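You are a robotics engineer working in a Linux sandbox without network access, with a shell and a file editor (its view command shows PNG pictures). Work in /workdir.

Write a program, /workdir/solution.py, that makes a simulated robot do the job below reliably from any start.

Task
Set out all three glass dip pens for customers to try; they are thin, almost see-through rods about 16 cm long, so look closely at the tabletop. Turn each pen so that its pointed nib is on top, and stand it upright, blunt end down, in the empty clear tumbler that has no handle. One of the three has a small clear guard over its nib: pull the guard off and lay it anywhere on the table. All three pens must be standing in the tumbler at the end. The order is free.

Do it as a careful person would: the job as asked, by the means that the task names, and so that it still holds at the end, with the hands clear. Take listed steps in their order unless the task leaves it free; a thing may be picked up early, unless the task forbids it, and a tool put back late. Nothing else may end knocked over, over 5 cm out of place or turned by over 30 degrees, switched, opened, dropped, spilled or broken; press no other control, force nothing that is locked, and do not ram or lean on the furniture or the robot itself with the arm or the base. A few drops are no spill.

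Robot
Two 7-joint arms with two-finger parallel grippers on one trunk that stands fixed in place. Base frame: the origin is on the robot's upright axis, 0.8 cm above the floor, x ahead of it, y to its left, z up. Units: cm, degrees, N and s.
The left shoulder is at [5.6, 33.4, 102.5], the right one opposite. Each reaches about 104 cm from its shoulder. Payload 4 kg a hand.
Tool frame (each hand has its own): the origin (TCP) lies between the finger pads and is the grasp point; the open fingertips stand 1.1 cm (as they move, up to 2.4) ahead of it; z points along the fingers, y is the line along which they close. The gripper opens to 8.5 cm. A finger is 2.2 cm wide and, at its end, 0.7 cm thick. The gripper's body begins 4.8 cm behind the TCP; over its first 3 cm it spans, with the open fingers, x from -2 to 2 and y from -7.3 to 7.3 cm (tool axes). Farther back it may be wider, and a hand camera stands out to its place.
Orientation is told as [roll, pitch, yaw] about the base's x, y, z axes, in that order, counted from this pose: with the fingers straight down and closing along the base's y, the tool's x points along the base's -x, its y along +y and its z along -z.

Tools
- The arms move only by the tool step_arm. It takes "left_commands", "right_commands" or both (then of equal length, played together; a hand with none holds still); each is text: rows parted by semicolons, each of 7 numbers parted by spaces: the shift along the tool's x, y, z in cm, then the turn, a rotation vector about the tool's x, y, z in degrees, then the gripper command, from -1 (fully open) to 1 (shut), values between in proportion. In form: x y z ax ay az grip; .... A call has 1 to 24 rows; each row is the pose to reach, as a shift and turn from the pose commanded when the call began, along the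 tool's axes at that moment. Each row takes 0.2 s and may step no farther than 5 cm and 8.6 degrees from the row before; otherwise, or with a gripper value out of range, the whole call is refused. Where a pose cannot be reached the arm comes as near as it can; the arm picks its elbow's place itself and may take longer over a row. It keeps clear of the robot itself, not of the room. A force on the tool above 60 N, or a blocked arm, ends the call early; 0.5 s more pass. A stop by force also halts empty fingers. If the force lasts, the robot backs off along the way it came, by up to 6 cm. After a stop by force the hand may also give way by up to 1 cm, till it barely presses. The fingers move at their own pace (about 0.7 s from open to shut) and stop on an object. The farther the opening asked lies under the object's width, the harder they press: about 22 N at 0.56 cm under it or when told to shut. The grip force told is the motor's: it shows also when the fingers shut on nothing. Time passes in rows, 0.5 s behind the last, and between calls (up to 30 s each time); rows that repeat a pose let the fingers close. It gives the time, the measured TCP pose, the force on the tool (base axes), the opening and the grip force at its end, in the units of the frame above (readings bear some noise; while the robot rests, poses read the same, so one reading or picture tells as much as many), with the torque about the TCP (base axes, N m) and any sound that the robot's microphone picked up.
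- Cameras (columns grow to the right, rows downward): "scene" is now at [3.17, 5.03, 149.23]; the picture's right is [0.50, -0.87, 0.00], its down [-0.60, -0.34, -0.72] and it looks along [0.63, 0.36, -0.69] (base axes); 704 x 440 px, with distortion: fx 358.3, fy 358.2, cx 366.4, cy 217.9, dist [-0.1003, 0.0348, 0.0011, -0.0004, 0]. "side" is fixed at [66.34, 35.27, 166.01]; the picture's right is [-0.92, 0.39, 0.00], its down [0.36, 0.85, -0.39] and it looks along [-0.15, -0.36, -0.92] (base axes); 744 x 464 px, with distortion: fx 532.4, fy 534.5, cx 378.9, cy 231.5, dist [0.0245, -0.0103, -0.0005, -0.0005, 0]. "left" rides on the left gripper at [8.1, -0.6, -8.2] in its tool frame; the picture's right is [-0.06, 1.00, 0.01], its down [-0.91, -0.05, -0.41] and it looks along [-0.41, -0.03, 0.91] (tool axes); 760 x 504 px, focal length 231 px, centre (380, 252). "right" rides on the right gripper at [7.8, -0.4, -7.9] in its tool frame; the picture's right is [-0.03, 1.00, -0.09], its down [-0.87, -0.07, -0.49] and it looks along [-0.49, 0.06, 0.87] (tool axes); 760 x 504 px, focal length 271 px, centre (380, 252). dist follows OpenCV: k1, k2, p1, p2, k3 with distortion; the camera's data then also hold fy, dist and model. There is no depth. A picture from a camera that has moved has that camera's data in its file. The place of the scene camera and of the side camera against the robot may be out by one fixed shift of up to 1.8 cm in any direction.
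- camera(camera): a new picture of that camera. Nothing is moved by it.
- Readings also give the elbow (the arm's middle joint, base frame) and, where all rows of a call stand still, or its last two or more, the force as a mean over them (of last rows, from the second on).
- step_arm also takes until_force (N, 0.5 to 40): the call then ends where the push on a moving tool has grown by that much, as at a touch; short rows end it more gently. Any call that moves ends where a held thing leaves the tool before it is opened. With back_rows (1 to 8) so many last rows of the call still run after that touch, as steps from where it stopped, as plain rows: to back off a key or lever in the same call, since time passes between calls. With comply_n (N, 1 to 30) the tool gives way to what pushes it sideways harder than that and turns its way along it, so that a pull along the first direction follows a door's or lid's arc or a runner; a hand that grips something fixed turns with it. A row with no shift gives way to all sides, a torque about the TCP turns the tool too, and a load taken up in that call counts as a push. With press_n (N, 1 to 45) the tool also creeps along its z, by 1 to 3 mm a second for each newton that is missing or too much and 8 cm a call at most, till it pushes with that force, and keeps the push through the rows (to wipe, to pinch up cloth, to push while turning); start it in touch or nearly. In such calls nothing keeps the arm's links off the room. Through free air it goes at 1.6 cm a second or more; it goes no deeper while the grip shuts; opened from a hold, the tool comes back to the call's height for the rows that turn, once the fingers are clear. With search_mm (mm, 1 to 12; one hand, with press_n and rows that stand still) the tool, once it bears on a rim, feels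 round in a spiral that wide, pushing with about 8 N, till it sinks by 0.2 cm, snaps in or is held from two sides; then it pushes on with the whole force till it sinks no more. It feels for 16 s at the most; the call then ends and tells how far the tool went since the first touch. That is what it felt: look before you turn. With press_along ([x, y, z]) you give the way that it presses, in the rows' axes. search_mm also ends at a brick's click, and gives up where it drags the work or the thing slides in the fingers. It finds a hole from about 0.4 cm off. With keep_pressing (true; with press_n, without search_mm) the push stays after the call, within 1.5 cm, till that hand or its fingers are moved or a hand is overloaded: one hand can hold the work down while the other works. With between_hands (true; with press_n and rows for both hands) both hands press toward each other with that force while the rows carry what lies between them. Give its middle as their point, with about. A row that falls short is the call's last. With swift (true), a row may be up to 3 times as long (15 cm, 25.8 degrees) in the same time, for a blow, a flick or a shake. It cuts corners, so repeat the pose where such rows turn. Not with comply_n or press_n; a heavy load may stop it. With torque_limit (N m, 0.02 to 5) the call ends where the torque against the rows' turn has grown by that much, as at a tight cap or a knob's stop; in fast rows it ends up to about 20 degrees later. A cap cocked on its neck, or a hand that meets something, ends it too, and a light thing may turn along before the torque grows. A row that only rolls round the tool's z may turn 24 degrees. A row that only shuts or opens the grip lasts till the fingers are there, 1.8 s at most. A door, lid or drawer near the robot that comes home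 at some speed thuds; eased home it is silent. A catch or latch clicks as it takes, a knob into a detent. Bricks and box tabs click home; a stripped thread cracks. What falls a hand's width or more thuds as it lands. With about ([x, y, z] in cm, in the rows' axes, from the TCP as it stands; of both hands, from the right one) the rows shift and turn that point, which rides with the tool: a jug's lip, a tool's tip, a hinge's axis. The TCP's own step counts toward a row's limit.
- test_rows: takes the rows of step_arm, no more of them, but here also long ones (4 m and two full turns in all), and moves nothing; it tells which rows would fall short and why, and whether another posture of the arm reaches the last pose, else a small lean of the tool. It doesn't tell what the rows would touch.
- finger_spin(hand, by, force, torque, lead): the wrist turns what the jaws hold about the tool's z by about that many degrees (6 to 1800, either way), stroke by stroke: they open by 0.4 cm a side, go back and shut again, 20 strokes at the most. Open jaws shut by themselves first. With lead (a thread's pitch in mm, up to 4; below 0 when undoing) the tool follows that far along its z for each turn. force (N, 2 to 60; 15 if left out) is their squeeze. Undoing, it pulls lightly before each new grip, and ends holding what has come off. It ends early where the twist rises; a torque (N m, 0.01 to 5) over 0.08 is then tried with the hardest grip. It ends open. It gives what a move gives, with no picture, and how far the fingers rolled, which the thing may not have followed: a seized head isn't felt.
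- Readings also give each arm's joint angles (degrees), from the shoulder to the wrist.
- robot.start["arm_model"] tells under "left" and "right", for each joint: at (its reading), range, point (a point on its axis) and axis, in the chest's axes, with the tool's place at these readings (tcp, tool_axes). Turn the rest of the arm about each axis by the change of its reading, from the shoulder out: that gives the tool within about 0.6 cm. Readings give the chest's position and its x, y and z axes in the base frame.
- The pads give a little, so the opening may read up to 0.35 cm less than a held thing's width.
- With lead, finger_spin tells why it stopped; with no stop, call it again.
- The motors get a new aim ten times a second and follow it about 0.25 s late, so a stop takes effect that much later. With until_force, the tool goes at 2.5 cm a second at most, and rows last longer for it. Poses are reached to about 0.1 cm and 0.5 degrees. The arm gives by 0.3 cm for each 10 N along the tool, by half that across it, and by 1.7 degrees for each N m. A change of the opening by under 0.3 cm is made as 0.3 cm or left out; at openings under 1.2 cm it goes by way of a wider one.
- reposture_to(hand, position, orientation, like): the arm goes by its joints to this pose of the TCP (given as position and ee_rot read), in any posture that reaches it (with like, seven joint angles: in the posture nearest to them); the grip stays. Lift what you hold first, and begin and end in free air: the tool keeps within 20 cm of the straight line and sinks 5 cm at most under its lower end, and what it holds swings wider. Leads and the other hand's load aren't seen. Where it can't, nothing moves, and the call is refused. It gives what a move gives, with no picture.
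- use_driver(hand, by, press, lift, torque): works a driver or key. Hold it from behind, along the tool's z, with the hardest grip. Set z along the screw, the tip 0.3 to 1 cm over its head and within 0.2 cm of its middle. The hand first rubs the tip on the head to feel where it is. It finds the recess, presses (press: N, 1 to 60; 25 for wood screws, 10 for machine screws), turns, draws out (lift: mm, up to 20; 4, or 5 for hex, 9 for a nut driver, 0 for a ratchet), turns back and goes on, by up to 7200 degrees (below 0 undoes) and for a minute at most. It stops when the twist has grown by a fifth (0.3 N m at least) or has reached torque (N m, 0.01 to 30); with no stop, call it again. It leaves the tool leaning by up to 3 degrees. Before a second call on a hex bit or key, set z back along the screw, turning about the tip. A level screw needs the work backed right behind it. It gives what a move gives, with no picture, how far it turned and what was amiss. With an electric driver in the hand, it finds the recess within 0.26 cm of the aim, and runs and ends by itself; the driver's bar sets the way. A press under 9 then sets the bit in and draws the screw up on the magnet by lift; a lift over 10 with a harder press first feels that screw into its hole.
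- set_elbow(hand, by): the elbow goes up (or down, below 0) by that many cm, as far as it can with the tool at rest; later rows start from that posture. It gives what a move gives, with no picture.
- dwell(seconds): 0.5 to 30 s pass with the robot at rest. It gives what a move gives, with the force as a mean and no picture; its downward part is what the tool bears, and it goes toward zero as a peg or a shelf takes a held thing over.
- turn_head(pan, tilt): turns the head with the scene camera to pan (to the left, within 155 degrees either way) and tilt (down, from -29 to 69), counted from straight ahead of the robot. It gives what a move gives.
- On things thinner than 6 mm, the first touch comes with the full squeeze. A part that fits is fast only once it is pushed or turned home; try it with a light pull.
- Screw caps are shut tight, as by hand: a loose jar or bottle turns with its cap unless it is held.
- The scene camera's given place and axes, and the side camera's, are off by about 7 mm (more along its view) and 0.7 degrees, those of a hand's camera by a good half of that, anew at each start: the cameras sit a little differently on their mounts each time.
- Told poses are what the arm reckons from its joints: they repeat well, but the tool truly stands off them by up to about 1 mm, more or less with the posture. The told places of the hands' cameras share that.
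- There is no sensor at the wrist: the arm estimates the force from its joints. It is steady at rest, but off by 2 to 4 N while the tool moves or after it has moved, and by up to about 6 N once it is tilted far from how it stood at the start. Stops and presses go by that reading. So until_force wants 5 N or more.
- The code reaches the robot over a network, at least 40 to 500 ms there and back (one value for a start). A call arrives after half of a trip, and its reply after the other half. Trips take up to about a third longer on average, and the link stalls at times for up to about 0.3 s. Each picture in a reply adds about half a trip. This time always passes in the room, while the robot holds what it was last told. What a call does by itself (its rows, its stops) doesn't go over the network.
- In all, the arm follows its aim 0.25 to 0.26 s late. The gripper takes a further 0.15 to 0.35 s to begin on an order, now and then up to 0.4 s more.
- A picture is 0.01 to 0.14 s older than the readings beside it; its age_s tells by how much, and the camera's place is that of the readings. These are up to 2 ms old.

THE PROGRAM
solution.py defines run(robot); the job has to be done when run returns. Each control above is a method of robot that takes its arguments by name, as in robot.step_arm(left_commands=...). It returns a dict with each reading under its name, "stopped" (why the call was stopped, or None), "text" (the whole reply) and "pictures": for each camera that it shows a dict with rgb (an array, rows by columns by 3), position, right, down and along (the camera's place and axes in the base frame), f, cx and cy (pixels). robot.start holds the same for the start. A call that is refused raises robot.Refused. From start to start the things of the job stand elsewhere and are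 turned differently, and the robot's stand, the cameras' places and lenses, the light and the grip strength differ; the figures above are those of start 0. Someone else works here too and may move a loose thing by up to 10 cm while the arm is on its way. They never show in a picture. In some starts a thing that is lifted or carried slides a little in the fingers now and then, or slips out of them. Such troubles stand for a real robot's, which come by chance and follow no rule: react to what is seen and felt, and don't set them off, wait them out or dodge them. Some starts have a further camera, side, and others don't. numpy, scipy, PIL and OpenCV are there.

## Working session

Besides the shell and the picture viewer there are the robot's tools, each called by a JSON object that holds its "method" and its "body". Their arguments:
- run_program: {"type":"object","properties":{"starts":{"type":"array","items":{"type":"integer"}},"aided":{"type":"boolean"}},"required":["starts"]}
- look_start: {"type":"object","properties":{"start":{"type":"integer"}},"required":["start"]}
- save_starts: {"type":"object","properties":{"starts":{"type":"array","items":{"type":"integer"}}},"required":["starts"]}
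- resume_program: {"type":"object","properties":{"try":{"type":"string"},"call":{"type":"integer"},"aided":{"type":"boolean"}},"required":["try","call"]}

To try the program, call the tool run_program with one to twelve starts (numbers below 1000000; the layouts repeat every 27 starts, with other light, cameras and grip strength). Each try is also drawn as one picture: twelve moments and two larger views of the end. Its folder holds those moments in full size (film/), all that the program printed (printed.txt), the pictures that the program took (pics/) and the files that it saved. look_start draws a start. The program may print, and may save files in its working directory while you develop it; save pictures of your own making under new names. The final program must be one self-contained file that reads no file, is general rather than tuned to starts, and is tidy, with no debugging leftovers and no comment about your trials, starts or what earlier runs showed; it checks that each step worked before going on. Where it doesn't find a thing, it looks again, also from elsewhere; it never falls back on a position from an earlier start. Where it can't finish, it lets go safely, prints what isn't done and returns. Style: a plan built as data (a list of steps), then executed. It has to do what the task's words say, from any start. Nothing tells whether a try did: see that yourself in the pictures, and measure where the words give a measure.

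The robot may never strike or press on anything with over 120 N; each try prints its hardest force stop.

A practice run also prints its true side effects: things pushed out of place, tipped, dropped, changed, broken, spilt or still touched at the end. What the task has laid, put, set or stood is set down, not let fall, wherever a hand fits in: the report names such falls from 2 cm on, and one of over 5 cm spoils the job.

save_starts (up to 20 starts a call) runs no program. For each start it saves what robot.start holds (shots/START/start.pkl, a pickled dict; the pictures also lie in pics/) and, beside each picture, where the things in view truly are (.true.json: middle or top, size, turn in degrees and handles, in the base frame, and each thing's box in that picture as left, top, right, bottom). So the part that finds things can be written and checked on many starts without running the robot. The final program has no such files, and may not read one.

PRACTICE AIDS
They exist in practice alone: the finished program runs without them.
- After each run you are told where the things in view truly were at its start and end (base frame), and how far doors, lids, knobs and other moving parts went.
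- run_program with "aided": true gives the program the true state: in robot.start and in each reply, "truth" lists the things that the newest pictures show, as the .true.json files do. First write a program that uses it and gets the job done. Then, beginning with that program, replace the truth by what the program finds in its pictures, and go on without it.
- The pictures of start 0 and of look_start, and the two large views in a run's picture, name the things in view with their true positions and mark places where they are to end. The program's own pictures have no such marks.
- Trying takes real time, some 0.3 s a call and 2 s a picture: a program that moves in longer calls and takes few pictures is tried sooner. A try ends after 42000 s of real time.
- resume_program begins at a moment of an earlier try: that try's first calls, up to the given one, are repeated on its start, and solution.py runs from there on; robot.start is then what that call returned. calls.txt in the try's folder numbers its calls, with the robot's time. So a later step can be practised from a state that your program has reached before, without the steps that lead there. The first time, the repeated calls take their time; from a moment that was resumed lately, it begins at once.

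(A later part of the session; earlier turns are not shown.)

View /workdir/m.png

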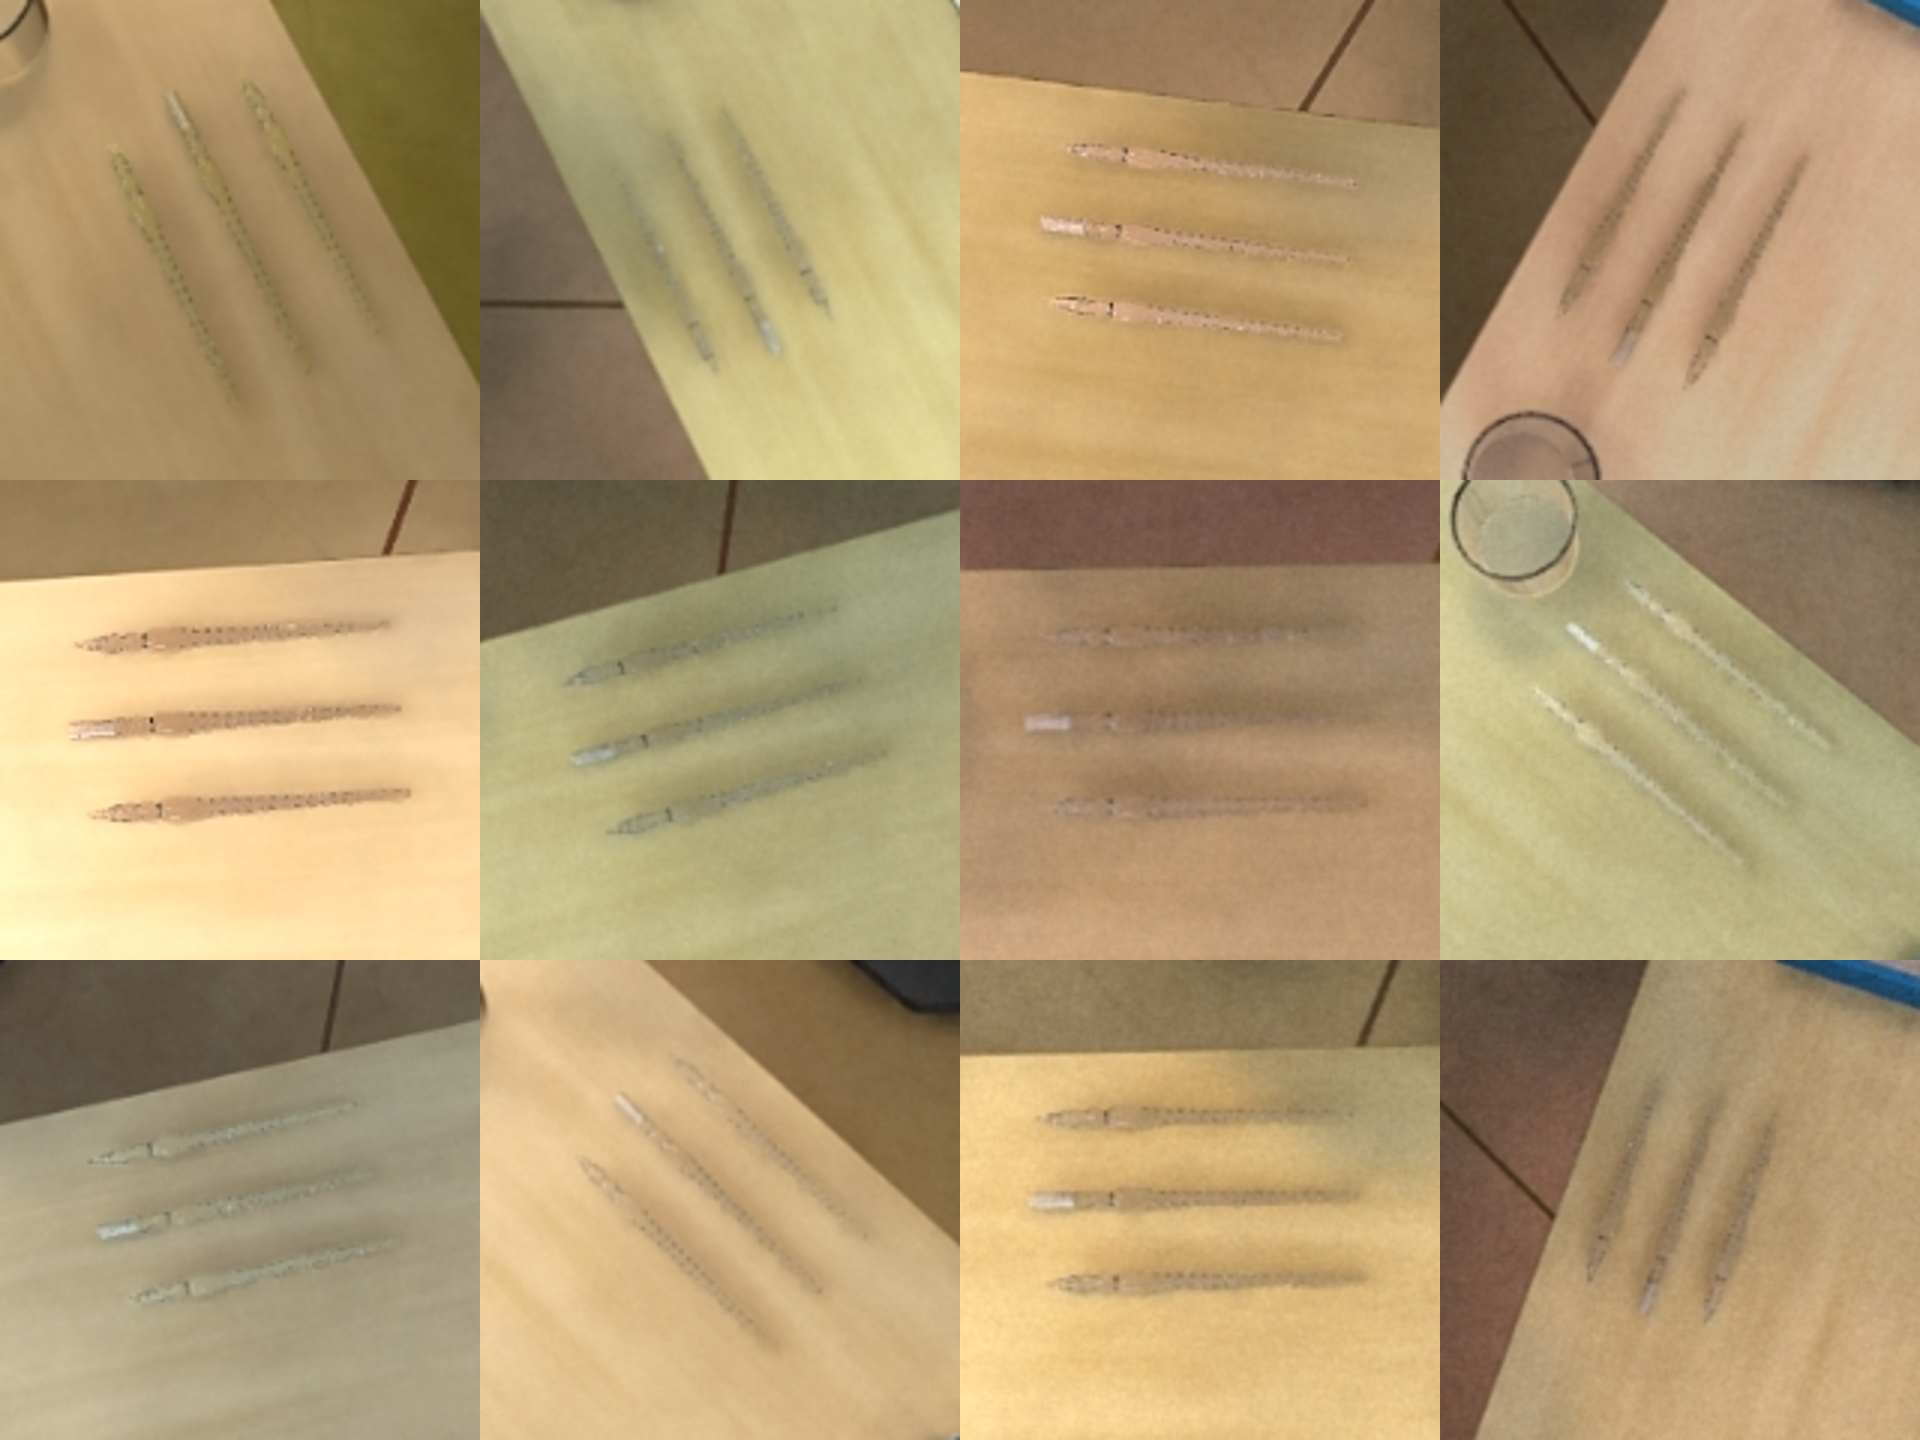

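```bash
mkdir -p /workdir/dev; cd /workdir; cat > dev/lib0.py <<'E'
import numpy as np, pickle, time
from scipy.spatial.transform import Rotation as Rot
DOWN=np.diag([-1.,1.,-1.])
def rot(axis,deg):
    a=np.array(axis,float); return Rot.from_rotvec(a/np.linalg.norm(a)*np.radians(deg)).as_matrix()
def ori(yaw,tilt=0):
    # tilt>0: fingers point toward the camera side
    return rot([0,0,1],yaw)@DOWN@rot([0,1,0],tilt)
def gcmd(w): return float(np.clip(1-2*w/8.5,-1,1))
class B:
    def __init__(s,robot):
        s.r=robot; s.last=robot.start; s.g={'left':-1.,'right':-1.}; s.log=[]
        s.truth=robot.start.get('truth')
    def pose(s,h):
        return np.array(s.last[h+'_position']),Rot.from_euler('xyz',s.last[h+'_ee_rot'],degrees=True).as_matrix()@DOWN
    def take(s,r):
        if 'left_position' in r: s.last=r
        if r.get('truth'): s.truth=r['truth']
        return r
    def move(s,h,p=None,R=None,w=None,step=3.,ang=7.,hold=1,**kw):
        p0,R0=s.pose(h)
        p=p0 if p is None else np.array(p,float); R=R0 if R is None else R
        if w is not None: s.g[h]=gcmd(w)
        while True:
            p0,R0=s.pose(h)
            d=R0.T@(p-p0); a=Rot.from_matrix(R0.T@R).as_rotvec(degrees=True)
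            n=int(max(1,np.ceil(np.linalg.norm(d)/step),np.ceil(np.linalg.norm(a)/ang)))
            fr=[min(1,(i+1)/n) for i in range(min(24,n+hold))]
            rows=';'.join(' '.join('%.3f'%v for v in [*(d*f),*(a*f),s.g[h]]) for f in fr)
            r=s.take(s.r.step_arm(**{h+'_commands':rows},**kw))
            if r['stopped'] or n<=24: break
        p1,R1=s.pose(h)
        print('move',h,'t',r['t'],p1,'err %.2f %.1f'%(np.linalg.norm(p1-p),np.degrees(Rot.from_matrix(R1.T@R).magnitude())),'F',r[h+'_ft_force'],'w',r[h+'_grip_width'],r[h+'_grasp_force'],r[h+'_joint angles'],r['stopped'],list(r.get('pictures',{})))
        return r
    def pic(s,c,tag=''):
        r=s.take(s.r.camera(camera=c)); p=r['pictures'][c]
        s.log.append(dict(cam=c,tag=tag,pic=p,truth=r.get('truth'),read={k:v for k,v in s.last.items() if k not in('pictures','truth','arm_model')}))
        return p
    def save(s): pickle.dump(s.log,open('log.pkl','wb'))
E
cat > dev/e1.py <<'E'
def run(robot):
    b=B(robot)
    print(b.truth)
    T=b.truth if isinstance(b.truth,list) else b.truth['things']
    pens=sorted([t for t in T if t['name']=='glass pen'],key=lambda t:t['centre'][0])
    gl=[t for t in T if t['name']=='rinse glass'][0]
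    zt=gl['foot_top_z'][0]
    r=b.move('left',[66,22,102],ori(0)); print(r['text'])
    b.move('right',[66,-18,102],ori(0))
    b.pic('left','survey');b.pic('right','survey')
    print(b.last['text']); print(b.last.keys())
    r=b.take(robot.turn_head(pan=0,tilt=45)); print(list(r['pictures']))
    b.pic('scene')
    b.move('left',[40,40,112],ori(0))
    c=np.array(pens[1]['centre'])
    b.move('right',[c[0],c[1]-4,zt+16],ori(-90,25),w=3)
    b.pic('right','near'); b.pic('scene');b.pic('side')
    b.move('right',[c[0],c[1]-4,zt+8],ori(-90,25),w=3)
    b.pic('right','near')
    b.move('right',[c[0],c[1]-4,zt+4.5],ori(-90,25),w=3)
    b.pic('right','near');b.pic('scene');b.pic('side')
    b.move('right',[c[0],c[1]-16,zt+6],ori(-90,0),w=0)
    r=b.move('right',[c[0],c[1]-16,zt],step=0.4,until_force=6); print(r['text'],zt)
    b.pic('right','touch');b.pic('scene');b.pic('side')
    b.move('right',[c[0],c[1]-16,zt+12])
    b.save()
E
cat dev/lib0.py dev/e1.py > solution.py
```

```text
(no output)
```

{"method": "run_program", "body": {"starts": [1], "aided": true}}

```text
start 1: the program ran to its end; ended at 39 s after 42 calls; force stops 0; side effects: none; picture: runs/002_start1/film.png
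truly, at the start (base frame, cm): glass pen middle [69.2, 11.1, 81.1], turned 173.0 degrees; rinse glass middle [73.7, -35.2, 84.9], turned 50.0 degrees; glass pen middle [65.2, 11.6, 81.1], turned 173.0 degrees; glass pen middle [73.2, 10.7, 81.1], turned 173.0 degrees; nib guard middle [68.3, 3.9, 81.3], turned 173.0 degrees
truly, at the end (base frame, cm): glass pen middle [69.2, 11.1, 81.1], turned 173.0 degrees; rinse glass middle [73.7, -35.2, 84.9], turned 50.0 degrees; glass pen middle [65.2, 11.6, 81.1], turned 173.0 degrees; glass pen middle [73.2, 10.7, 81.1], turned 173.0 degrees; nib guard middle [68.3, 3.9, 81.3], turned 173.0 degrees; souvenir stamp middle [92.5, -13.4, 84.6], turned -87.0 degrees; ink pad lid middle [91.4, -24.3, 82.2], turned to -0.0 degrees (shut 0.0, open 120.0); ink pad middle [91.7, -24.4, 81.3], turned -97.0 degrees; writing board middle [94.9, -1.6, 80.8], turned -101.0 degrees; top stock unit drawer middle [92.2, 3.6, 69.9], slid to 0.0 (shut 0.0, open 51.5); writing board middle [97.1, 12.8, 80.8], turned -94.0 degrees; coin middle [99.1, -33.8, 80.8], turned -97.0 degrees; tester pen rest middle [108.6, -5.2, 81.3], turned -97.0 degrees; second stock unit drawer middle [92.2, 3.6, 57.5], slid to 0.0 (shut 0.0, open 51.5); coin middle [100.0, -36.9, 80.8], turned -97.0 degrees; bath timer dial middle [110.3, -12.4, 85.7], turned to 0.0 degrees (shut 0.0, open 180.0)
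truly, parts that move: ink pad lid turns from 0 (shut) to 120 (open) degrees: -0 at the start, -0 to -0 on the way, -0 at the end; top stock unit drawer slides from 0 (shut) to 515 (open) mm: 0 at the start, 0 to 0 on the way, 0 at the end; bath start key slides from 0 (shut) to 3 (open) mm: -0 at the start, -0 to -0 on the way, -0 at the end; bath timer dial turns from 0 (shut) to 180 (open) degrees: 0 at the start, 0 to 0 on the way, 0 at the end; second stock unit drawer slides from 0 (shut) to 515 (open) mm: 0 at the start, 0 to 0 on the way, 0 at the end
the tool's z of: [320.0, -30.0]
chest position: [-0.01, 0.01, 102.5]
chest axes: [[1.0, 0.0, 0.0], [0.0, 1.0, 0.0], [0.0, 0.0, 1.0]]
head pan, tilt: [-6.8, 47.4]
dict_keys(['stopped', 'text', 't', 'left_position', 'left_ee_rot', 'left_ft_force', 'left_moment', 'left_grip_width', 'left_grasp_force', 'left_joint angles', 'left_elbow', 'right_position', 'right_ee_rot', 'right_ft_force', 'right_moment', 'right_grip_width', 'right_grasp_force', 'right_joint angles', 'right_elbow', "right joints allow a turn about the tool's z of", 'chest position', 'chest axes', 'head pan, tilt', 'truth', 'pictures'])
[]
move left t 10.1 [ 40.06  40.06 112.04] err 0.09 0.1 F [1.9, 0.6, -0.6] w 8.52 0.1 [-69.7, 15.5, -74.8, 86.5, 15.0, 89.3, 175.2] None []
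move right t 11.9 [ 66.22 -16.07 101.56] err 23.86 85.0 F [-0.6, -0.3, -0.9] w 3.03 0.1 [175.6, -62.3, 97.2, 38.1, 64.4, 107.5, 136.4] None []
move right t 12.9 [ 66.31 -15.87 101.38] err 26.40 83.4 F [-1.6, 0.3, -0.1] w 3.03 0.0 [175.4, -62.5, 97.1, 38.4, 64.1, 107.0, 134.8] None []
move right t 13.7 [ 66.3  -15.52 101.12] err 27.81 82.1 F [-1.9, 0.0, 0.5] w 3.03 0.1 [175.3, -62.6, 97.0, 39.0, 63.8, 106.4, 133.0] None []
move right t 15.2 [ 66.5  -15.03 100.25] err 17.13 74.6 F [-1.9, -0.9, -0.7] w 0.0 32.1 [175.3, -63.1, 97.6, 40.1, 63.6, 105.0, 127.0] None []
move right t 38.0 [ 68.94 -10.73  87.72] err 9.13 5.3 F [0.7, 1.2, 1.4] w 0.0 32.2 [175.4, -73.8, 96.9, 48.3, 70.1, 92.0, 116.1] None []
t: 38.0
left_position: [40.08, 40.07, 112.03]
left_ee_rot: [0.0, 0.0, 0.1]
left_ft_force: [0.4, 0.6, -0.4]
left_moment: [0.03, 0.01, 0.0]
left_grip_width: 8.52
left_grasp_force: 0.0
left_joint angles: [-69.5, 15.6, -74.7, 86.5, 15.0, 89.3, 175.1]
left_elbow: [8.8, 43.41, 143.2]
right_position: [68.94, -10.73, 87.72]
right_ee_rot: [4.7, 1.2, -20.1]
right_ft_force: [0.7, 1.2, 1.4]
right_moment: [-0.16, 0.15, 0.01]
right_grip_width: 0.0
right_grasp_force: 32.2
right_joint angles: [175.4, -73.8, 96.9, 48.3, 70.1, 92.0, 116.1]
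right_elbow: [46.19, -35.01, 114.8]
right hand out of reach, approached as far as the arm can: row 2 (row 2: joint 1 at its end (1 is at the shoulder); short by 0.5 cm and 1.0 degrees)
right joints allow a turn about the tool's z of: [290.0, -60.0]
chest position: [-0.01, 0.01, 102.5]
chest axes: [[1.0, 0.0, 0.0], [0.0, 1.0, 0.0], [0.0, 0.0, 1.0]]
head pan, tilt: [-0.1, 45.1] 80.7
move right t 39.0 [ 68.97 -10.65  87.9 ] err 7.49 0.0 F [1.4, 0.3, -0.4] w 0.0 32.0 [175.6, -73.7, 96.9, 47.9, 70.1, 92.2, 116.3] None []
```

```bash
cd /workdir; ls runs/002_start1 runs/002_start1/pics; head -c 5000 runs/002_start1/printed.txt; cut -c1-200 runs/002_start1/calls.txt | head -20
```

```text
runs/002_start1:
calls.txt
film
film.png
log.pkl
pics
printed.txt
solution.py

runs/002_start1/pics:
000_left.json
000_left.png
000_right.json
000_right.png
000_scene.json
000_scene.png
000_side.json
000_side.png
004_left.json
004_left.png
005_right.json
005_right.png
007_scene.json
007_scene.png
011_right.json
011_right.png
012_scene.json
012_scene.png
013_side.json
013_side.png
015_right.json
015_right.png
017_right.json
017_right.png
018_scene.json
018_scene.png
019_side.json
019_side.png
045_right.json
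045_right.png
046_scene.json
046_scene.png
047_side.json
047_side.png
[{'name': 'glass pen', 'centre': [69.2, 11.1, 81.1], 'size': [1.0, 1.0, 15.8], 'yaw': 173.0, 'tilt': 88, 'foot_top_z': [80.3, 81.9]}, {'name': 'rinse glass', 'centre': [73.7, -35.2, 84.9], 'size': [7.0, 6.8, 8.5], 'yaw': 50.0, 'tilt': 0, 'foot_top_z': [80.7, 89.2]}, {'name': 'glass pen', 'centre': [65.2, 11.6, 81.1], 'size': [1.0, 1.0, 15.8], 'yaw': 173.0, 'tilt': 88, 'foot_top_z': [80.3, 81.9]}, {'name': 'glass pen', 'centre': [73.2, 10.7, 81.1], 'size': [1.0, 1.0, 15.8], 'yaw': 173.0, 'tilt': 88, 'foot_top_z': [80.3, 81.9]}, {'name': 'nib guard', 'centre': [68.3, 3.9, 81.3], 'size': [0.9, 1.0, 2.1], 'yaw': 173.0, 'tilt': 88, 'foot_top_z': [80.8, 81.9]}]
move left t 2.6 [ 66.06  21.95 101.98] err 0.08 0.1 F [0.8, 3.4, 0.9] w 8.52 0.1 [2.8, 46.5, -21.8, 43.5, 15.6, 92.1, 162.3] None []
t: 2.6
left_position: [66.06, 21.95, 101.98]
left_ee_rot: [0.0, 0.0, 0.1]
left_ft_force: [0.8, 3.4, 0.9]
left_moment: [-0.47, 0.14, 0.0]
left_grip_width: 8.52
left_grasp_force: 0.1
left_joint angles: [2.8, 46.5, -21.8, 43.5, 15.6, 92.1, 162.3]
left_elbow: [36.31, 32.09, 131.61]
right_position: [40.24, -22.38, 116.79]
right_ee_rot: [0.0, -0.1, 0.0]
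right_ft_force: [-0.3, 0.1, 0.5]
right_moment: [-0.05, -0.05, -0.02]
right_grip_width: 8.52
right_grasp_force: 0.1
right_joint angles: [133.8, -21.9, 88.6, 79.2, 22.4, 100.5, 138.9]
right_elbow: [17.3, -43.1, 141.7]
left joints allow a turn about the tool's z of: [20.0, -360.0]
chest position: [-0.01, 0.01, 102.5]
chest axes: [[1.0, 0.0, 0.0], [0.0, 1.0, 0.0], [0.0, 0.0, 1.0]]
head pan, tilt: [-6.8, 47.4]
move right t 5.5 [ 65.99 -17.93 101.9 ] err 0.12 0.0 F [-2.0, 0.5, 0.3] w 8.52 0.1 [174.1, -55.5, 114.9, 42.9, 49.5, 100.3, 147.0] None []
t: 5.5
left_position: [66.01, 21.96, 102.02]
left_ee_rot: [0.0, 0.0, 0.1]
left_ft_force: [-0.9, 3.6, 0.3]
left_moment: [-0.47, -0.08, -0.02]
left_grip_width: 8.52
left_grasp_force: 0.2
left_joint angles: [2.8, 46.3, -21.8, 43.8, 15.6, 91.9, 162.3]
left_elbow: [36.3, 32.1, 131.71]
right_position: [65.99, -17.93, 101.9]
right_ee_rot: [0.0, 0.0, 0.0]
right_ft_force: [-2.0, 0.5, 0.3]
right_moment: [0.06, -0.42, -0.11]
right_grip_width: 8.52
right_grasp_force: 0.1
right_joint angles: [174.1, -55.5, 114.9, 42.9, 49.5, 100.3, 147.0]
right_elbow: [40.31, -35.1, 126.81]
right joints allow a turn about the tool's z of: [320.0, -30.0]
chest position: [-0.01, 0.01, 102.5]
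chest axes: [[1.0, 0.0, 0.0], [0.0, 1.0, 0.0], [0.0, 0.0, 1.0]]
head pan, tilt: [-6.8, 47.4]
dict_keys(['stopped', 'text', 't', 'left_position', 'left_ee_rot', 'left_ft_force', 'left_moment', 'left_grip_width', 'left_grasp_force', 'left_joint angles', 'left_elbow', 'right_position', 'right_ee_rot', 'right_ft_force', 'right_moment', 'right_grip_width', 'right_grasp_force', 'right_joint angles', 'right_elbow', "right joints allow a turn about the tool's z of", 'chest position', 'chest axes', 'head pan, tilt', 'truth', 'pictures'])
[]
move left t 10.1 [ 40.06  40.06 112.04] err 0.09 0.1 F [1.9, 0.6, -0.6] w 8.52 0.1 [-69.7, 15.5, -74.8, 86.5, 15.0, 89.3, 175.2] None []
move right t 11.9 [ 66.22 -16.07 101.56] err 23.86 85.0 F [-0.6, -0.3, -0.9] w 3.03 0.1 [175.6, -62.3, 97.2, 38.1, 64.4, 107.5, 136.4] None []
move right t 12.9 [ 66.31 -15.87 101.38] err 26.40 83.4 F [-1.6, 0.3, -0.1] w 3.03 0.0 [175.4, -62.5, 97.1, 38.4, 64.1, 107.0, 134.8] None []
move right t 13.7 [ 66.3  -15.52 101.12] err 27.81 82.1 F [-1.9, 0.0, 0.5] w 3.03 0.1 [175.3, -62.6, 97.0, 39.0, 63.8, 106.4, 133.0] None []
move right t 15.2 [ 66.5  -15.03 100.25] err 17.13 74.6 F [-1.9, -0.9, -0.7] w 0.0 32.1 [175.3, -63.1, 97.6, 40.1, 63.6, 105.0, 127.0] None []
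move right t 38.0 [ 68.94 -10.73  87.72] err 9.13 5.3 F [0.7, 1.2, 1.4] w 0.0 32.2 [175.4, -73.8, 96.9, 48.3, 70.1, 92.0, 116.1] None []
t: 38.0
left_position: [40.08, 40.07, 112.03]
left_ee_rot: [0.0, 0.0, 0.1]
left_ft_force: [0.4, 0.6, -0.4]
left_moment: [0.03, 0.01, 0.0]
left_grip_width: 8.52
left_grasp_force: 0.0
left_joint angles: [-69.5, 15.6, -74.7, 86.5, 15.0, 89.3, 175.1]
left_elbow: [8.8, 43.41, 143.2]
right_position: [68.94, -10.73, 87.72]
right_ee_rot: [4.7, 1.2, -20.1]
right_ft_force: [0.7, 1.2, 1.4]
right_moment: [-0.16, 0.15, 0.01]
right_grip_width: 0.0
right_grasp_force: 32.2
right_joint angles: [175.4, -73.8, 96.9, 48.3, 70.1, 92.0, 116.1]
right_elbow: [46.19, -35.01, 114.8]
right hand out of reach, approached as far as the arm can: row 2 (row 2: joint 1 at its end (1 is at the shoulder); short by 0.5 cm and 1.0 degrees)
right joints allow a turn about the tool's z of: [290.0, -60.0]
chest position: [-0.01, 0.01, 102.5]
chest axes: [[1.0, 0.0, 0.0], [0.0, 1.0, 0.0], [0.0, 0.0, 1.0]]
head pan, tilt: [-0.1, 45.1] 80.7
move right t 39.0 [ 68.97 -10.65  87.9 ] err 7.49 0.0 F [1.4, 0.3, -0.4] w 0.0 32.0 [175.6, -73.7, 96.9, 47.9, 70.1, 92.2, 116.3] None []
1 2.6 s step_arm
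2 5.5 s step_arm
3 5.6 s camera
4 5.7 s camera
5 6.8 s turn_head
6 6.9 s camera
7 10.1 s step_arm
8 11.9 s step_arm
9 11.9 s camera
10 12.0 s camera
11 12.1 s camera
12 12.9 s step_arm
13 12.9 s camera
14 13.7 s step_arm
15 13.8 s camera
16 13.8 s camera
17 13.9 s camera
18 15.2 s step_arm
19 17.4 s step_arm
20 18.9 s step_arm
```

View /workdir/runs/002_start1/film.png

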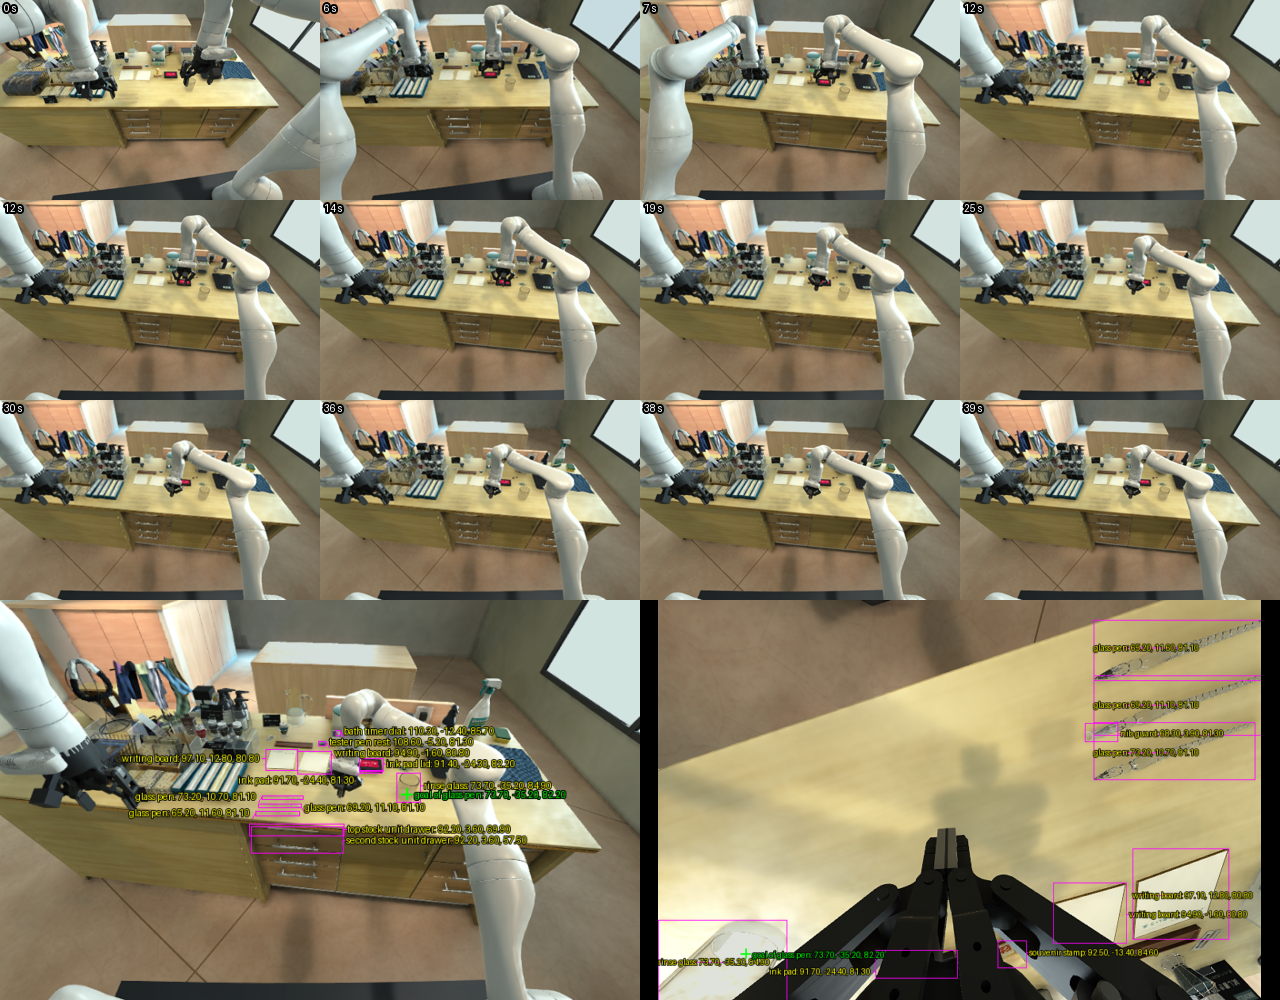

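```bash
cd /workdir; python -c "
import pickle
for i in range(17):
    s=pickle.load(open(f'shots/{i}/start.pkl','rb'))
    print(i,s['left_joint angles'],s['right_joint angles'],s['left_ee_rot'],s['right_ee_rot'])
    import numpy as np
    for h in ('left','right'):
        p=s['pictures'][h]; D=np.diag([-1,1,-1]); print('      ',h,D@(p['position']-s[h+'_position']),D@p['along'],p.get('dist'))
"
python -c "
from PIL import Image
W=Image.new('RGB',(1520,1008))
for i,n in enumerate(['004_left','005_right','045_right','007_scene']): W.paste(Image.open(f'runs/002_start1/pics/{n}.png'),(760*(i%2),504*(i//2)))
W.save('m.png')"
```

```text
0 [-40.7, 20.0, -82.5, 78.5, 20.0, 98.2, 141.8] [40.8, 14.9, -1.6, 74.0, 0.4, 91.1, 137.7] [0.0, 0.0, -0.1] [0.0, 0.0, 0.0]
       left [ 8.06 -0.63 -8.2 ] [-0.4115 -0.031   0.9109] None
       right [ 7.63 -0.44 -7.94] [-0.4942  0.0607  0.8672] None
1 [4.6, 14.9, -26.9, 79.6, 6.7, 87.0, 148.9] [133.8, -21.9, 88.5, 79.2, 22.4, 100.5, 138.9] [0.0, 0.0, 0.1] [0.0, -0.1, 0.0]
       left [ 7.64  0.29 -8.42] [-0.4397 -0.057   0.8963] None
       right [ 7.82  0.17 -8.47] [-0.4314  0.0252  0.9019] None
2 [-39.6, 19.8, -80.4, 80.7, 19.6, 95.4, 141.8] [14.4, 20.2, -24.1, 69.0, 8.1, 92.5, 143.2] [0.0, 0.0, 0.0] [0.0, 0.0, 0.0]
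       left [ 7.37 -0.62 -7.93] [-0.504  -0.0063  0.8637] None
       right [ 7.68 -0.15 -8.16] [-0.3786  0.0305  0.9251] None
3 [81.9, -7.8, 64.6, 83.6, 7.2, 99.8, 163.6] [42.8, 17.6, -2.0, 68.0, 0.7, 94.4, 135.3] [0.1, 0.0, 0.1] [0.0, -0.1, 0.0]
       left [ 8.14  0.26 -8.4 ] [-0.4046 -0.048   0.9133] None
       right [ 7.42 -0.46 -8.09] [-0.3532 -0.0558  0.9338] None
4 [118.8, -29.1, 65.4, 81.2, 28.0, 109.4, 133.5] [16.8, 20.9, -21.9, 70.0, 7.6, 90.5, 142.7] [0.0, 0.0, 0.0] [0.0, 0.0, 0.0]
       left [ 7.5   0.24 -7.83] [-0.3806 -0.0088  0.9247] None
       right [ 8.29 -0.39 -8.06] [-0.5041  0.0223  0.8634] None
5 [3.7, 15.9, -29.8, 76.7, 7.8, 89.5, 147.4] [-6.0, 17.4, -43.1, 78.1, 11.8, 89.0, 144.0] [0.0, 0.0, 0.0] [0.0, 0.0, 0.0]
       left [ 7.67 -0.64 -7.84] [-0.4188 -0.0033  0.9081] None
       right [ 7.59  0.25 -7.91] [-0.3529  0.0587  0.9339] None
6 [9.6, 5.8, -7.5, 76.9, 0.8, 97.4, 163.1] [20.8, 21.4, -17.6, 65.7, 6.3, 93.7, 143.2] [0.0, 0.1, -0.1] [0.1, -0.1, 0.0]
       left [ 7.73  0.52 -8.46] [-0.3911  0.0405  0.9195] None
       right [ 8.18  0.22 -8.3 ] [-0.498   0.0198  0.867 ] None
7 [-13.9, 13.1, -43.0, 87.7, 9.0, 82.7, 150.4] [31.9, 5.0, -1.5, 76.3, 0.1, 98.8, 146.7] [0.0, 0.0, 0.1] [0.0, 0.0, 0.0]
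       left [ 8.3   0.39 -8.29] [-0.3528 -0.0325  0.9351] None
       right [ 8.2  -0.28 -7.9 ] [-0.3524 -0.0647  0.9336] None
8 [-32.9, 15.9, -67.5, 83.4, 14.7, 90.3, 146.2] [36.5, 11.9, -3.7, 77.1, 0.7, 91.0, 139.9] [0.0, -0.1, 0.1] [0.0, 0.0, 0.0]
       left [ 8.07 -0.21 -8.43] [-0.4097  0.0184  0.9121] None
       right [ 7.82 -0.46 -7.96] [-0.4856 -0.0182  0.8739] None
9 [125.8, -32.4, 68.4, 85.5, 31.1, 105.3, 127.9] [32.3, 8.6, -4.9, 73.2, 0.7, 98.3, 143.1] [0.0, 0.0, 0.1] [0.0, 0.1, 0.1]
       left [ 7.56  0.19 -7.81] [-0.4879  0.0736  0.8698] None
       right [ 7.95 -0.45 -8.05] [-0.4946  0.06    0.8671] None
10 [-0.7, 12.3, -29.3, 77.6, 6.0, 91.6, 152.2] [-0.7, 19.3, -39.2, 80.4, 12.1, 84.3, 141.8] [0.0, 0.0, 0.0] [0.1, -0.1, -0.1]
       left [ 8.21 -0.23 -8.15] [-0.4568  0.0622  0.8874] None
       right [ 7.79  0.43 -8.31] [-0.4285  0.0399  0.9027] None
11 [5.7, 16.0, -27.9, 74.2, 7.4, 91.8, 147.7] [-9.0, 14.5, -41.8, 77.4, 9.6, 91.7, 148.3] [0.1, 0.2, -0.3] [0.0, 0.0, -0.1]
       left [ 8.02 -0.59 -7.87] [-0.4261 -0.0397  0.9038] None
       right [ 8.49 -0.21 -8.4 ] [-0.411   0.0208  0.9114] None
12 [28.6, 5.1, -5.0, 74.5, 0.4, 100.5, 146.5] [-8.8, 15.4, -43.6, 75.5, 10.5, 93.2, 146.9] [0.0, 0.0, 0.0] [0.1, 0.0, 0.1]
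       left [ 7.62 -0.09 -8.29] [-0.4018 -0.0644  0.9134] None
       right [ 8.19 -0.08 -8.07] [-0.4259 -0.061   0.9027] None
13 [-30.4, 9.0, -54.7, 79.5, 7.3, 95.2, 156.7] [12.7, 20.5, -25.4, 76.8, 8.6, 84.6, 142.4] [-0.1, 0.0, 0.0] [0.1, 0.1, -0.1]
       left [ 7.7   0.02 -8.47] [-0.4817 -0.0644  0.874 ] None
       right [ 7.55  0.25 -7.9 ] [-0.46    0.0439  0.8868] None
14 [35.8, 8.2, -0.2, 73.2, 0.0, 98.5, 144.0] [31.5, 3.5, -0.6, 79.9, -0.1, 96.7, 148.0] [-0.1, 0.0, 0.0] [0.0, 0.2, 0.1]
       left [ 7.84 -0.3  -7.91] [-0.4852  0.0138  0.8743] None
       right [ 8.18  0.26 -8.02] [-0.4506  0.0592  0.8908] None
15 [1.0, 17.4, -35.7, 74.5, 10.0, 91.0, 144.7] [30.2, 2.2, -0.7, 80.0, 0.0, 97.9, 149.1] [-0.1, -0.1, 0.0] [0.0, 0.0, 0.0]
       left [ 7.56 -0.51 -7.9 ] [-0.4343  0.043   0.8998] None
       right [ 7.46 -0.39 -7.88] [-0.3695 -0.0017  0.9293] None
16 [7.6, 0.3, -2.1, 80.2, 0.0, 99.4, 170.3] [7.7, 19.2, -29.9, 75.9, 9.5, 87.4, 143.4] [0.0, -0.1, 0.0] [0.0, 0.0, 0.1]
       left [ 8.11 -0.32 -8.08] [-0.3982  0.0468  0.9161] None
       right [ 8.2  -0.27 -8.27] [-0.3983 -0.0027  0.9172] None
```

View /workdir/m.png

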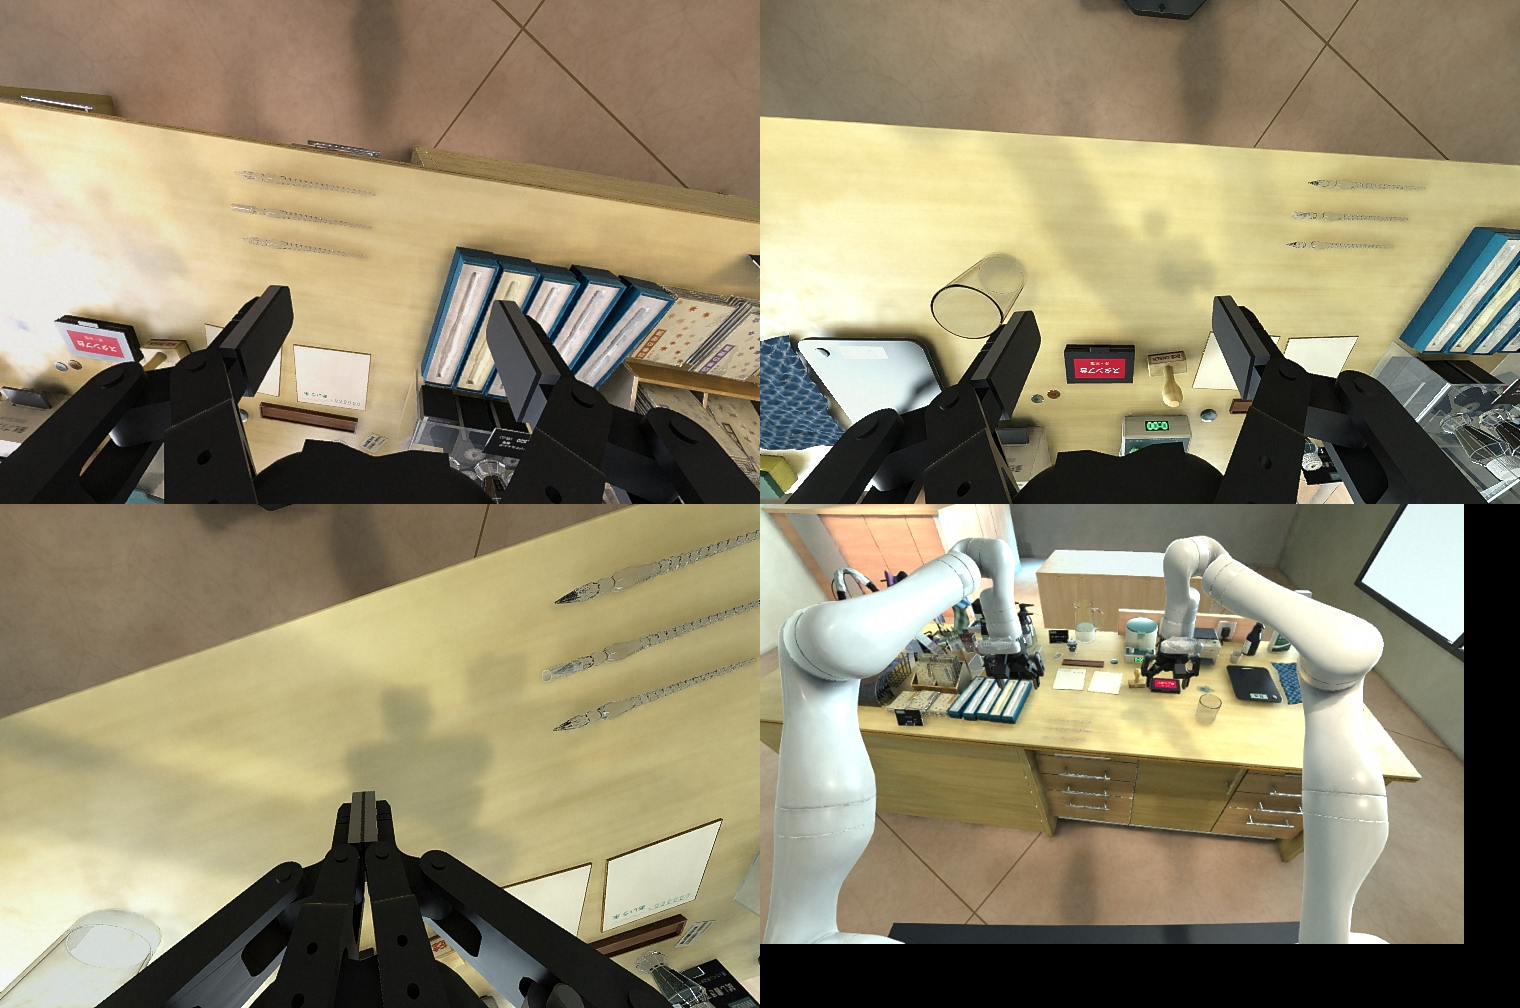

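```bash
cd /workdir; sed -i 's/if r\[.stopped.\] or n<=24: break/if r["stopped"] or n<=24 or "out of reach" in r["text"]: break/; s/,list(r.get(.pictures.,{})))/,[l for l in r["text"].split("\\n")[17:] if not l.startswith(("chest","head","left joints","right joints"))])/' dev/lib0.py
cat > dev/e2.py <<'E'
def things(b,n): return [t for t in b.truth if t['name']==n]
def run(robot):
    b=B(robot)
    pens=sorted(things(b,'glass pen'),key=lambda t:t['centre'][0])
    gl=things(b,'rinse glass')[0]
    zt=gl['foot_top_z'][0]
    for h,p,yaw,like in (('left',[45,30,112],60,[0,15,0,75,0,90,110]),('right',[45,-30,112],-60,[0,15,0,75,0,90,110])):
        try:
            r=b.take(robot.reposture_to(hand=h,position=p,orientation=[0,0,yaw],like=like)); print(r['t'],r[h+'_joint angles'],r[h+'_position'],r['stopped'],r['text'].split('\n')[17:])
        except robot.Refused as e: print('refused',e)
    pen=pens[1]; c=np.array(pen['centre']); a=pen['yaw']-180
    n=rot([0,0,1],a)@np.array([0,-1.,0]); Z=np.array([0,0,1.])
    # touch
    q=c-n*13
    for w in (0,2.5):
        b.move('left',[q[0],q[1],zt+9],ori(90+a,0),w=w,hold=3)
        b.move('left',[q[0],q[1],zt+3.2])
        r=b.move('left',[q[0],q[1],zt+1.2],step=0.1,until_force=6); print('touch',w,r['left_position'][2]-zt)
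        r=b.take(robot.dwell(seconds=0.5)); print(r['left_position'][2]-zt,r['left_ft_force'])
        b.pic('left','touch')
    RL=ori(90+a,25)
    b.move('left',[q[0],q[1],zt+8],RL)
    b.move('left',[q[0],q[1],zt+3.4],RL)
    r=b.move('left',[q[0],q[1],zt+1.4],step=0.1,until_force=6); print('touch tilt',r['left_position'][2]-zt)
    b.move('left',[q[0],q[1],zt+8],RL)
    g=c-n*1.4; g[2]=zt+0.38
    pl=g-RL@[-0.6,0,2.2]
    b.move('left',pl+Z*8); b.pic('left','near')
    b.move('left',pl+Z*2-n*5); b.pic('left','near')
    b.move('left',pl+Z*2); 
    b.move('left',pl+Z*0.05,step=0.3,until_force=6)
    b.move('left',w=0); b.pic('left','held')
    b.move('left',pl+Z*3,step=1); b.pic('left','held')
    H=np.array([66,2,zt+3.]); n=np.array([0,-1.,0]); RL=ori(90,25)
    b.move('left',H-RL@[-0.6,0,2.2],RL); b.pic('left','held'); b.pic('side'); print(things(b,'glass pen'),things(b,'nib guard'))
    gd=np.array(things(b,'nib guard')[0]['centre']) if things(b,'nib guard') else H+n*8.7+Z*0.3
    RR=ori(-90,45)
    pr=gd+n*0.35-RR@[-0.5,0,1.8]
    b.move('right',pr+n*10+Z*14,RR,w=3)
    b.move('right',pr+n*4,RR,w=3); b.pic('right','guard')
    b.move('right',pr,step=1); b.pic('right','guard');b.pic('left','guard'); b.pic('scene'); b.pic('side')
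    b.move('right',w=0)
    for k in (0.2,0.5,1,2,4):
        r=b.move('right',pr+n*k,step=0.2,hold=2); print(r['left_ft_force'],r['left_grip_width'])
    b.pic('right','guard');b.pic('left','guard'); print(things(b,'glass pen'),things(b,'nib guard'))
    b.save()
E
cat dev/lib0.py dev/e2.py > solution.py
cat > mont.py <<'E'
import sys,glob
from PIL import Image,ImageDraw
cols=int(sys.argv[1]); sc=float(sys.argv[2]); fs=[f for a in sys.argv[3:] for f in sorted(glob.glob(a))]
w,h=int(760*sc),int(504*sc)
W=Image.new('RGB',(w*cols,h*((len(fs)+cols-1)//cols)))
for i,f in enumerate(fs):
    m=Image.open(f).convert('RGB'); m=m.resize((int(m.width*sc),int(m.height*sc)),Image.LANCZOS); ImageDraw.Draw(m).text((3,3),f.replace('runs/','').replace('pics/',''),fill=(0,255,255)); W.paste(m,(w*(i%cols),h*(i//cols)))
W.save('/workdir/m.png'); print(len(fs),W.size)
E
```

```text
(no output)
```

{"method": "run_program", "body": {"starts": [1], "aided": true}}

```text
start 1: the program ran to its end; ended at 60 s after 45 calls; force stops 0; side effects: glass pen is still touched; glass pen/cap is still touched; picture: runs/003_start1/film.png
truly, at the start (base frame, cm): glass pen middle [69.2, 11.1, 81.1], turned 173.0 degrees; rinse glass middle [73.7, -35.2, 84.9], turned 50.0 degrees; glass pen middle [65.2, 11.6, 81.1], turned 173.0 degrees; glass pen middle [73.2, 10.7, 81.1], turned 173.0 degrees; nib guard middle [68.3, 3.9, 81.3], turned 173.0 degrees
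truly, at the end (base frame, cm): glass pen middle [66.0, 0.6, 83.7], turned -180.0 degrees; rinse glass middle [73.7, -35.2, 84.9], turned 50.0 degrees; glass pen middle [65.2, 11.6, 81.1], turned 173.0 degrees; glass pen middle [73.2, 10.7, 81.1], turned 173.0 degrees; nib guard middle [66.1, -10.7, 83.9], turned 180.0 degrees; souvenir stamp middle [92.5, -13.4, 84.6], turned -87.0 degrees; ink pad lid middle [91.4, -24.3, 82.2], turned to -0.0 degrees (shut 0.0, open 120.0); ink pad middle [91.7, -24.4, 81.3], turned -97.0 degrees; writing board middle [94.9, -1.6, 80.8], turned -101.0 degrees; top stock unit drawer middle [92.2, 3.6, 69.9], slid to 0.0 (shut 0.0, open 51.5); pen box middle [82.3, 30.2, 82.4], turned -97.0 degrees; pen box lid middle [82.3, 30.2, 81.7], turned -97.0 degrees; writing board middle [97.1, 12.8, 80.8], turned -94.0 degrees; pen box middle [83.0, 34.7, 82.4], turned -97.0 degrees; pen box lid middle [83.0, 34.7, 81.7], turned -97.0 degrees; second stock unit drawer middle [92.2, 3.6, 57.5], slid to 0.0 (shut 0.0, open 51.5)
truly, parts that move: top stock unit drawer slides from 0 (shut) to 515 (open) mm: 0 at the start, 0 to 0 on the way, 0 at the end; ink pad lid turns from 0 (shut) to 120 (open) degrees: -0 at the start, -0 to -0 on the way, -0 at the end; second stock unit drawer slides from 0 (shut) to 515 (open) mm: 0 at the start, 0 to 0 on the way, 0 at the end
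t 45.2 [ 66.1  -17.98  99.64] err 0.02 0.2 F [-3.4, 3.0, 0.6] w 2.97 0.1 [-10.6, 47.1, -8.6, 61.5, -39.4, 79.0, 105.0] None []
move right t 47.1 [ 66.02 -11.92  85.64] err 0.09 0.1 F [-1.6, 3.0, 2.4] w 2.97 0.0 [-5.8, 56.4, -10.1, 70.4, -42.7, 61.8, 113.9] None []
move right t 48.7 [66.13 -7.96 85.59] err 0.05 0.1 F [-0.5, 2.2, 0.7] w 2.97 0.0 [-2.3, 56.7, -10.7, 69.9, -43.1, 59.2, 111.2] None []
move right t 50.4 [66.1  -7.98 85.62] err 0.05 0.1 F [-1.1, 2.2, 0.8] w 0.87 43.3 [-2.4, 56.7, -10.7, 69.9, -43.1, 59.3, 111.2] None ['right_joint angles: [-2.4, 56.7, -10.7, 69.9, -43.1, 59.3, 111.2]', 'right_elbow: [41.01, -35.01, 125.7]']
move right t 51.5 [66.17 -8.18 85.62] err 0.07 0.0 F [-0.7, 1.6, 1.2] w 0.84 42.6 [-1.8, 56.6, -9.3, 69.9, -44.3, 59.9, 112.0] None ['right_joint angles: [-1.8, 56.6, -9.3, 69.9, -44.3, 59.9, 112.0]', 'right_elbow: [41.0, -34.69, 125.8]', 'heard: pop']
[0.8, 2.5, 0.1] 0.51
move right t 52.9 [66.11 -8.47 85.6 ] err 0.03 0.1 F [-1.3, 1.8, 1.5] w 0.84 42.8 [-2.2, 56.5, -9.3, 70.1, -44.3, 60.0, 112.2] None ['right_joint angles: [-2.2, 56.5, -9.3, 70.1, -44.3, 60.0, 112.2]', 'right_elbow: [41.01, -34.91, 125.8]']
[0.3, 2.5, 0.2] 0.51
move right t 54.4 [66.06 -8.99 85.7 ] err 0.09 0.0 F [-1.5, 1.8, 1.6] w 0.84 42.9 [-2.7, 56.3, -9.3, 70.3, -44.1, 60.3, 112.5] None ['right_joint angles: [-2.7, 56.3, -9.3, 70.3, -44.1, 60.3, 112.5]', 'right_elbow: [40.89, -35.18, 125.91]']
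[0.4, 2.3, 0.2] 0.51
move right t 56.4 [66.07 -9.96 85.63] err 0.03 0.0 F [-1.4, 2.6, 1.0] w 0.84 42.4 [-3.6, 56.4, -9.3, 70.3, -43.8, 60.8, 113.1] None ['right_joint angles: [-3.6, 56.4, -9.3, 70.3, -43.8, 60.8, 113.1]', 'right_elbow: [40.89, -35.71, 125.91]']
[0.3, 2.4, 0.1] 0.51
move right t 59.5 [ 66.15 -12.01  85.57] err 0.09 0.0 F [-1.6, 2.7, -0.3] w 0.84 42.5 [-5.5, 56.5, -9.3, 70.2, -43.2, 62.1, 114.1] None ['right_joint angles: [-5.5, 56.5, -9.3, 70.2, -43.2, 62.1, 114.1]', 'right_elbow: [40.79, -36.9, 125.79]']
[0.4, 2.4, 0.2] 0.51
[{'name': 'glass pen', 'centre': [66.0, 0.6, 83.7], 'size': [1.0, 1.0, 15.8], 'yaw': -180.0, 'tilt': 88, 'foot_top_z': [82.9, 84.5]}, {'name': 'glass pen', 'centre': [65.2, 11.6, 81.1], 'size': [1.0, 1.0, 15.8], 'yaw': 173.0, 'tilt': 88, 'foot_top_z': [80.3, 81.9]}, {'name': 'glass pen', 'centre': [73.2, 10.7, 81.1], 'size': [1.0, 1.0, 15.8], 'yaw': 173.0, 'tilt': 88, 'foot_top_z': [80.3, 81.9]}] [{'name': 'nib guard', 'centre': [66.1, -10.7, 83.9], 'size': [0.9, 1.0, 2.1], 'yaw': 180.0, 'tilt': 88, 'foot_top_z': [83.4, 84.4]}]
```

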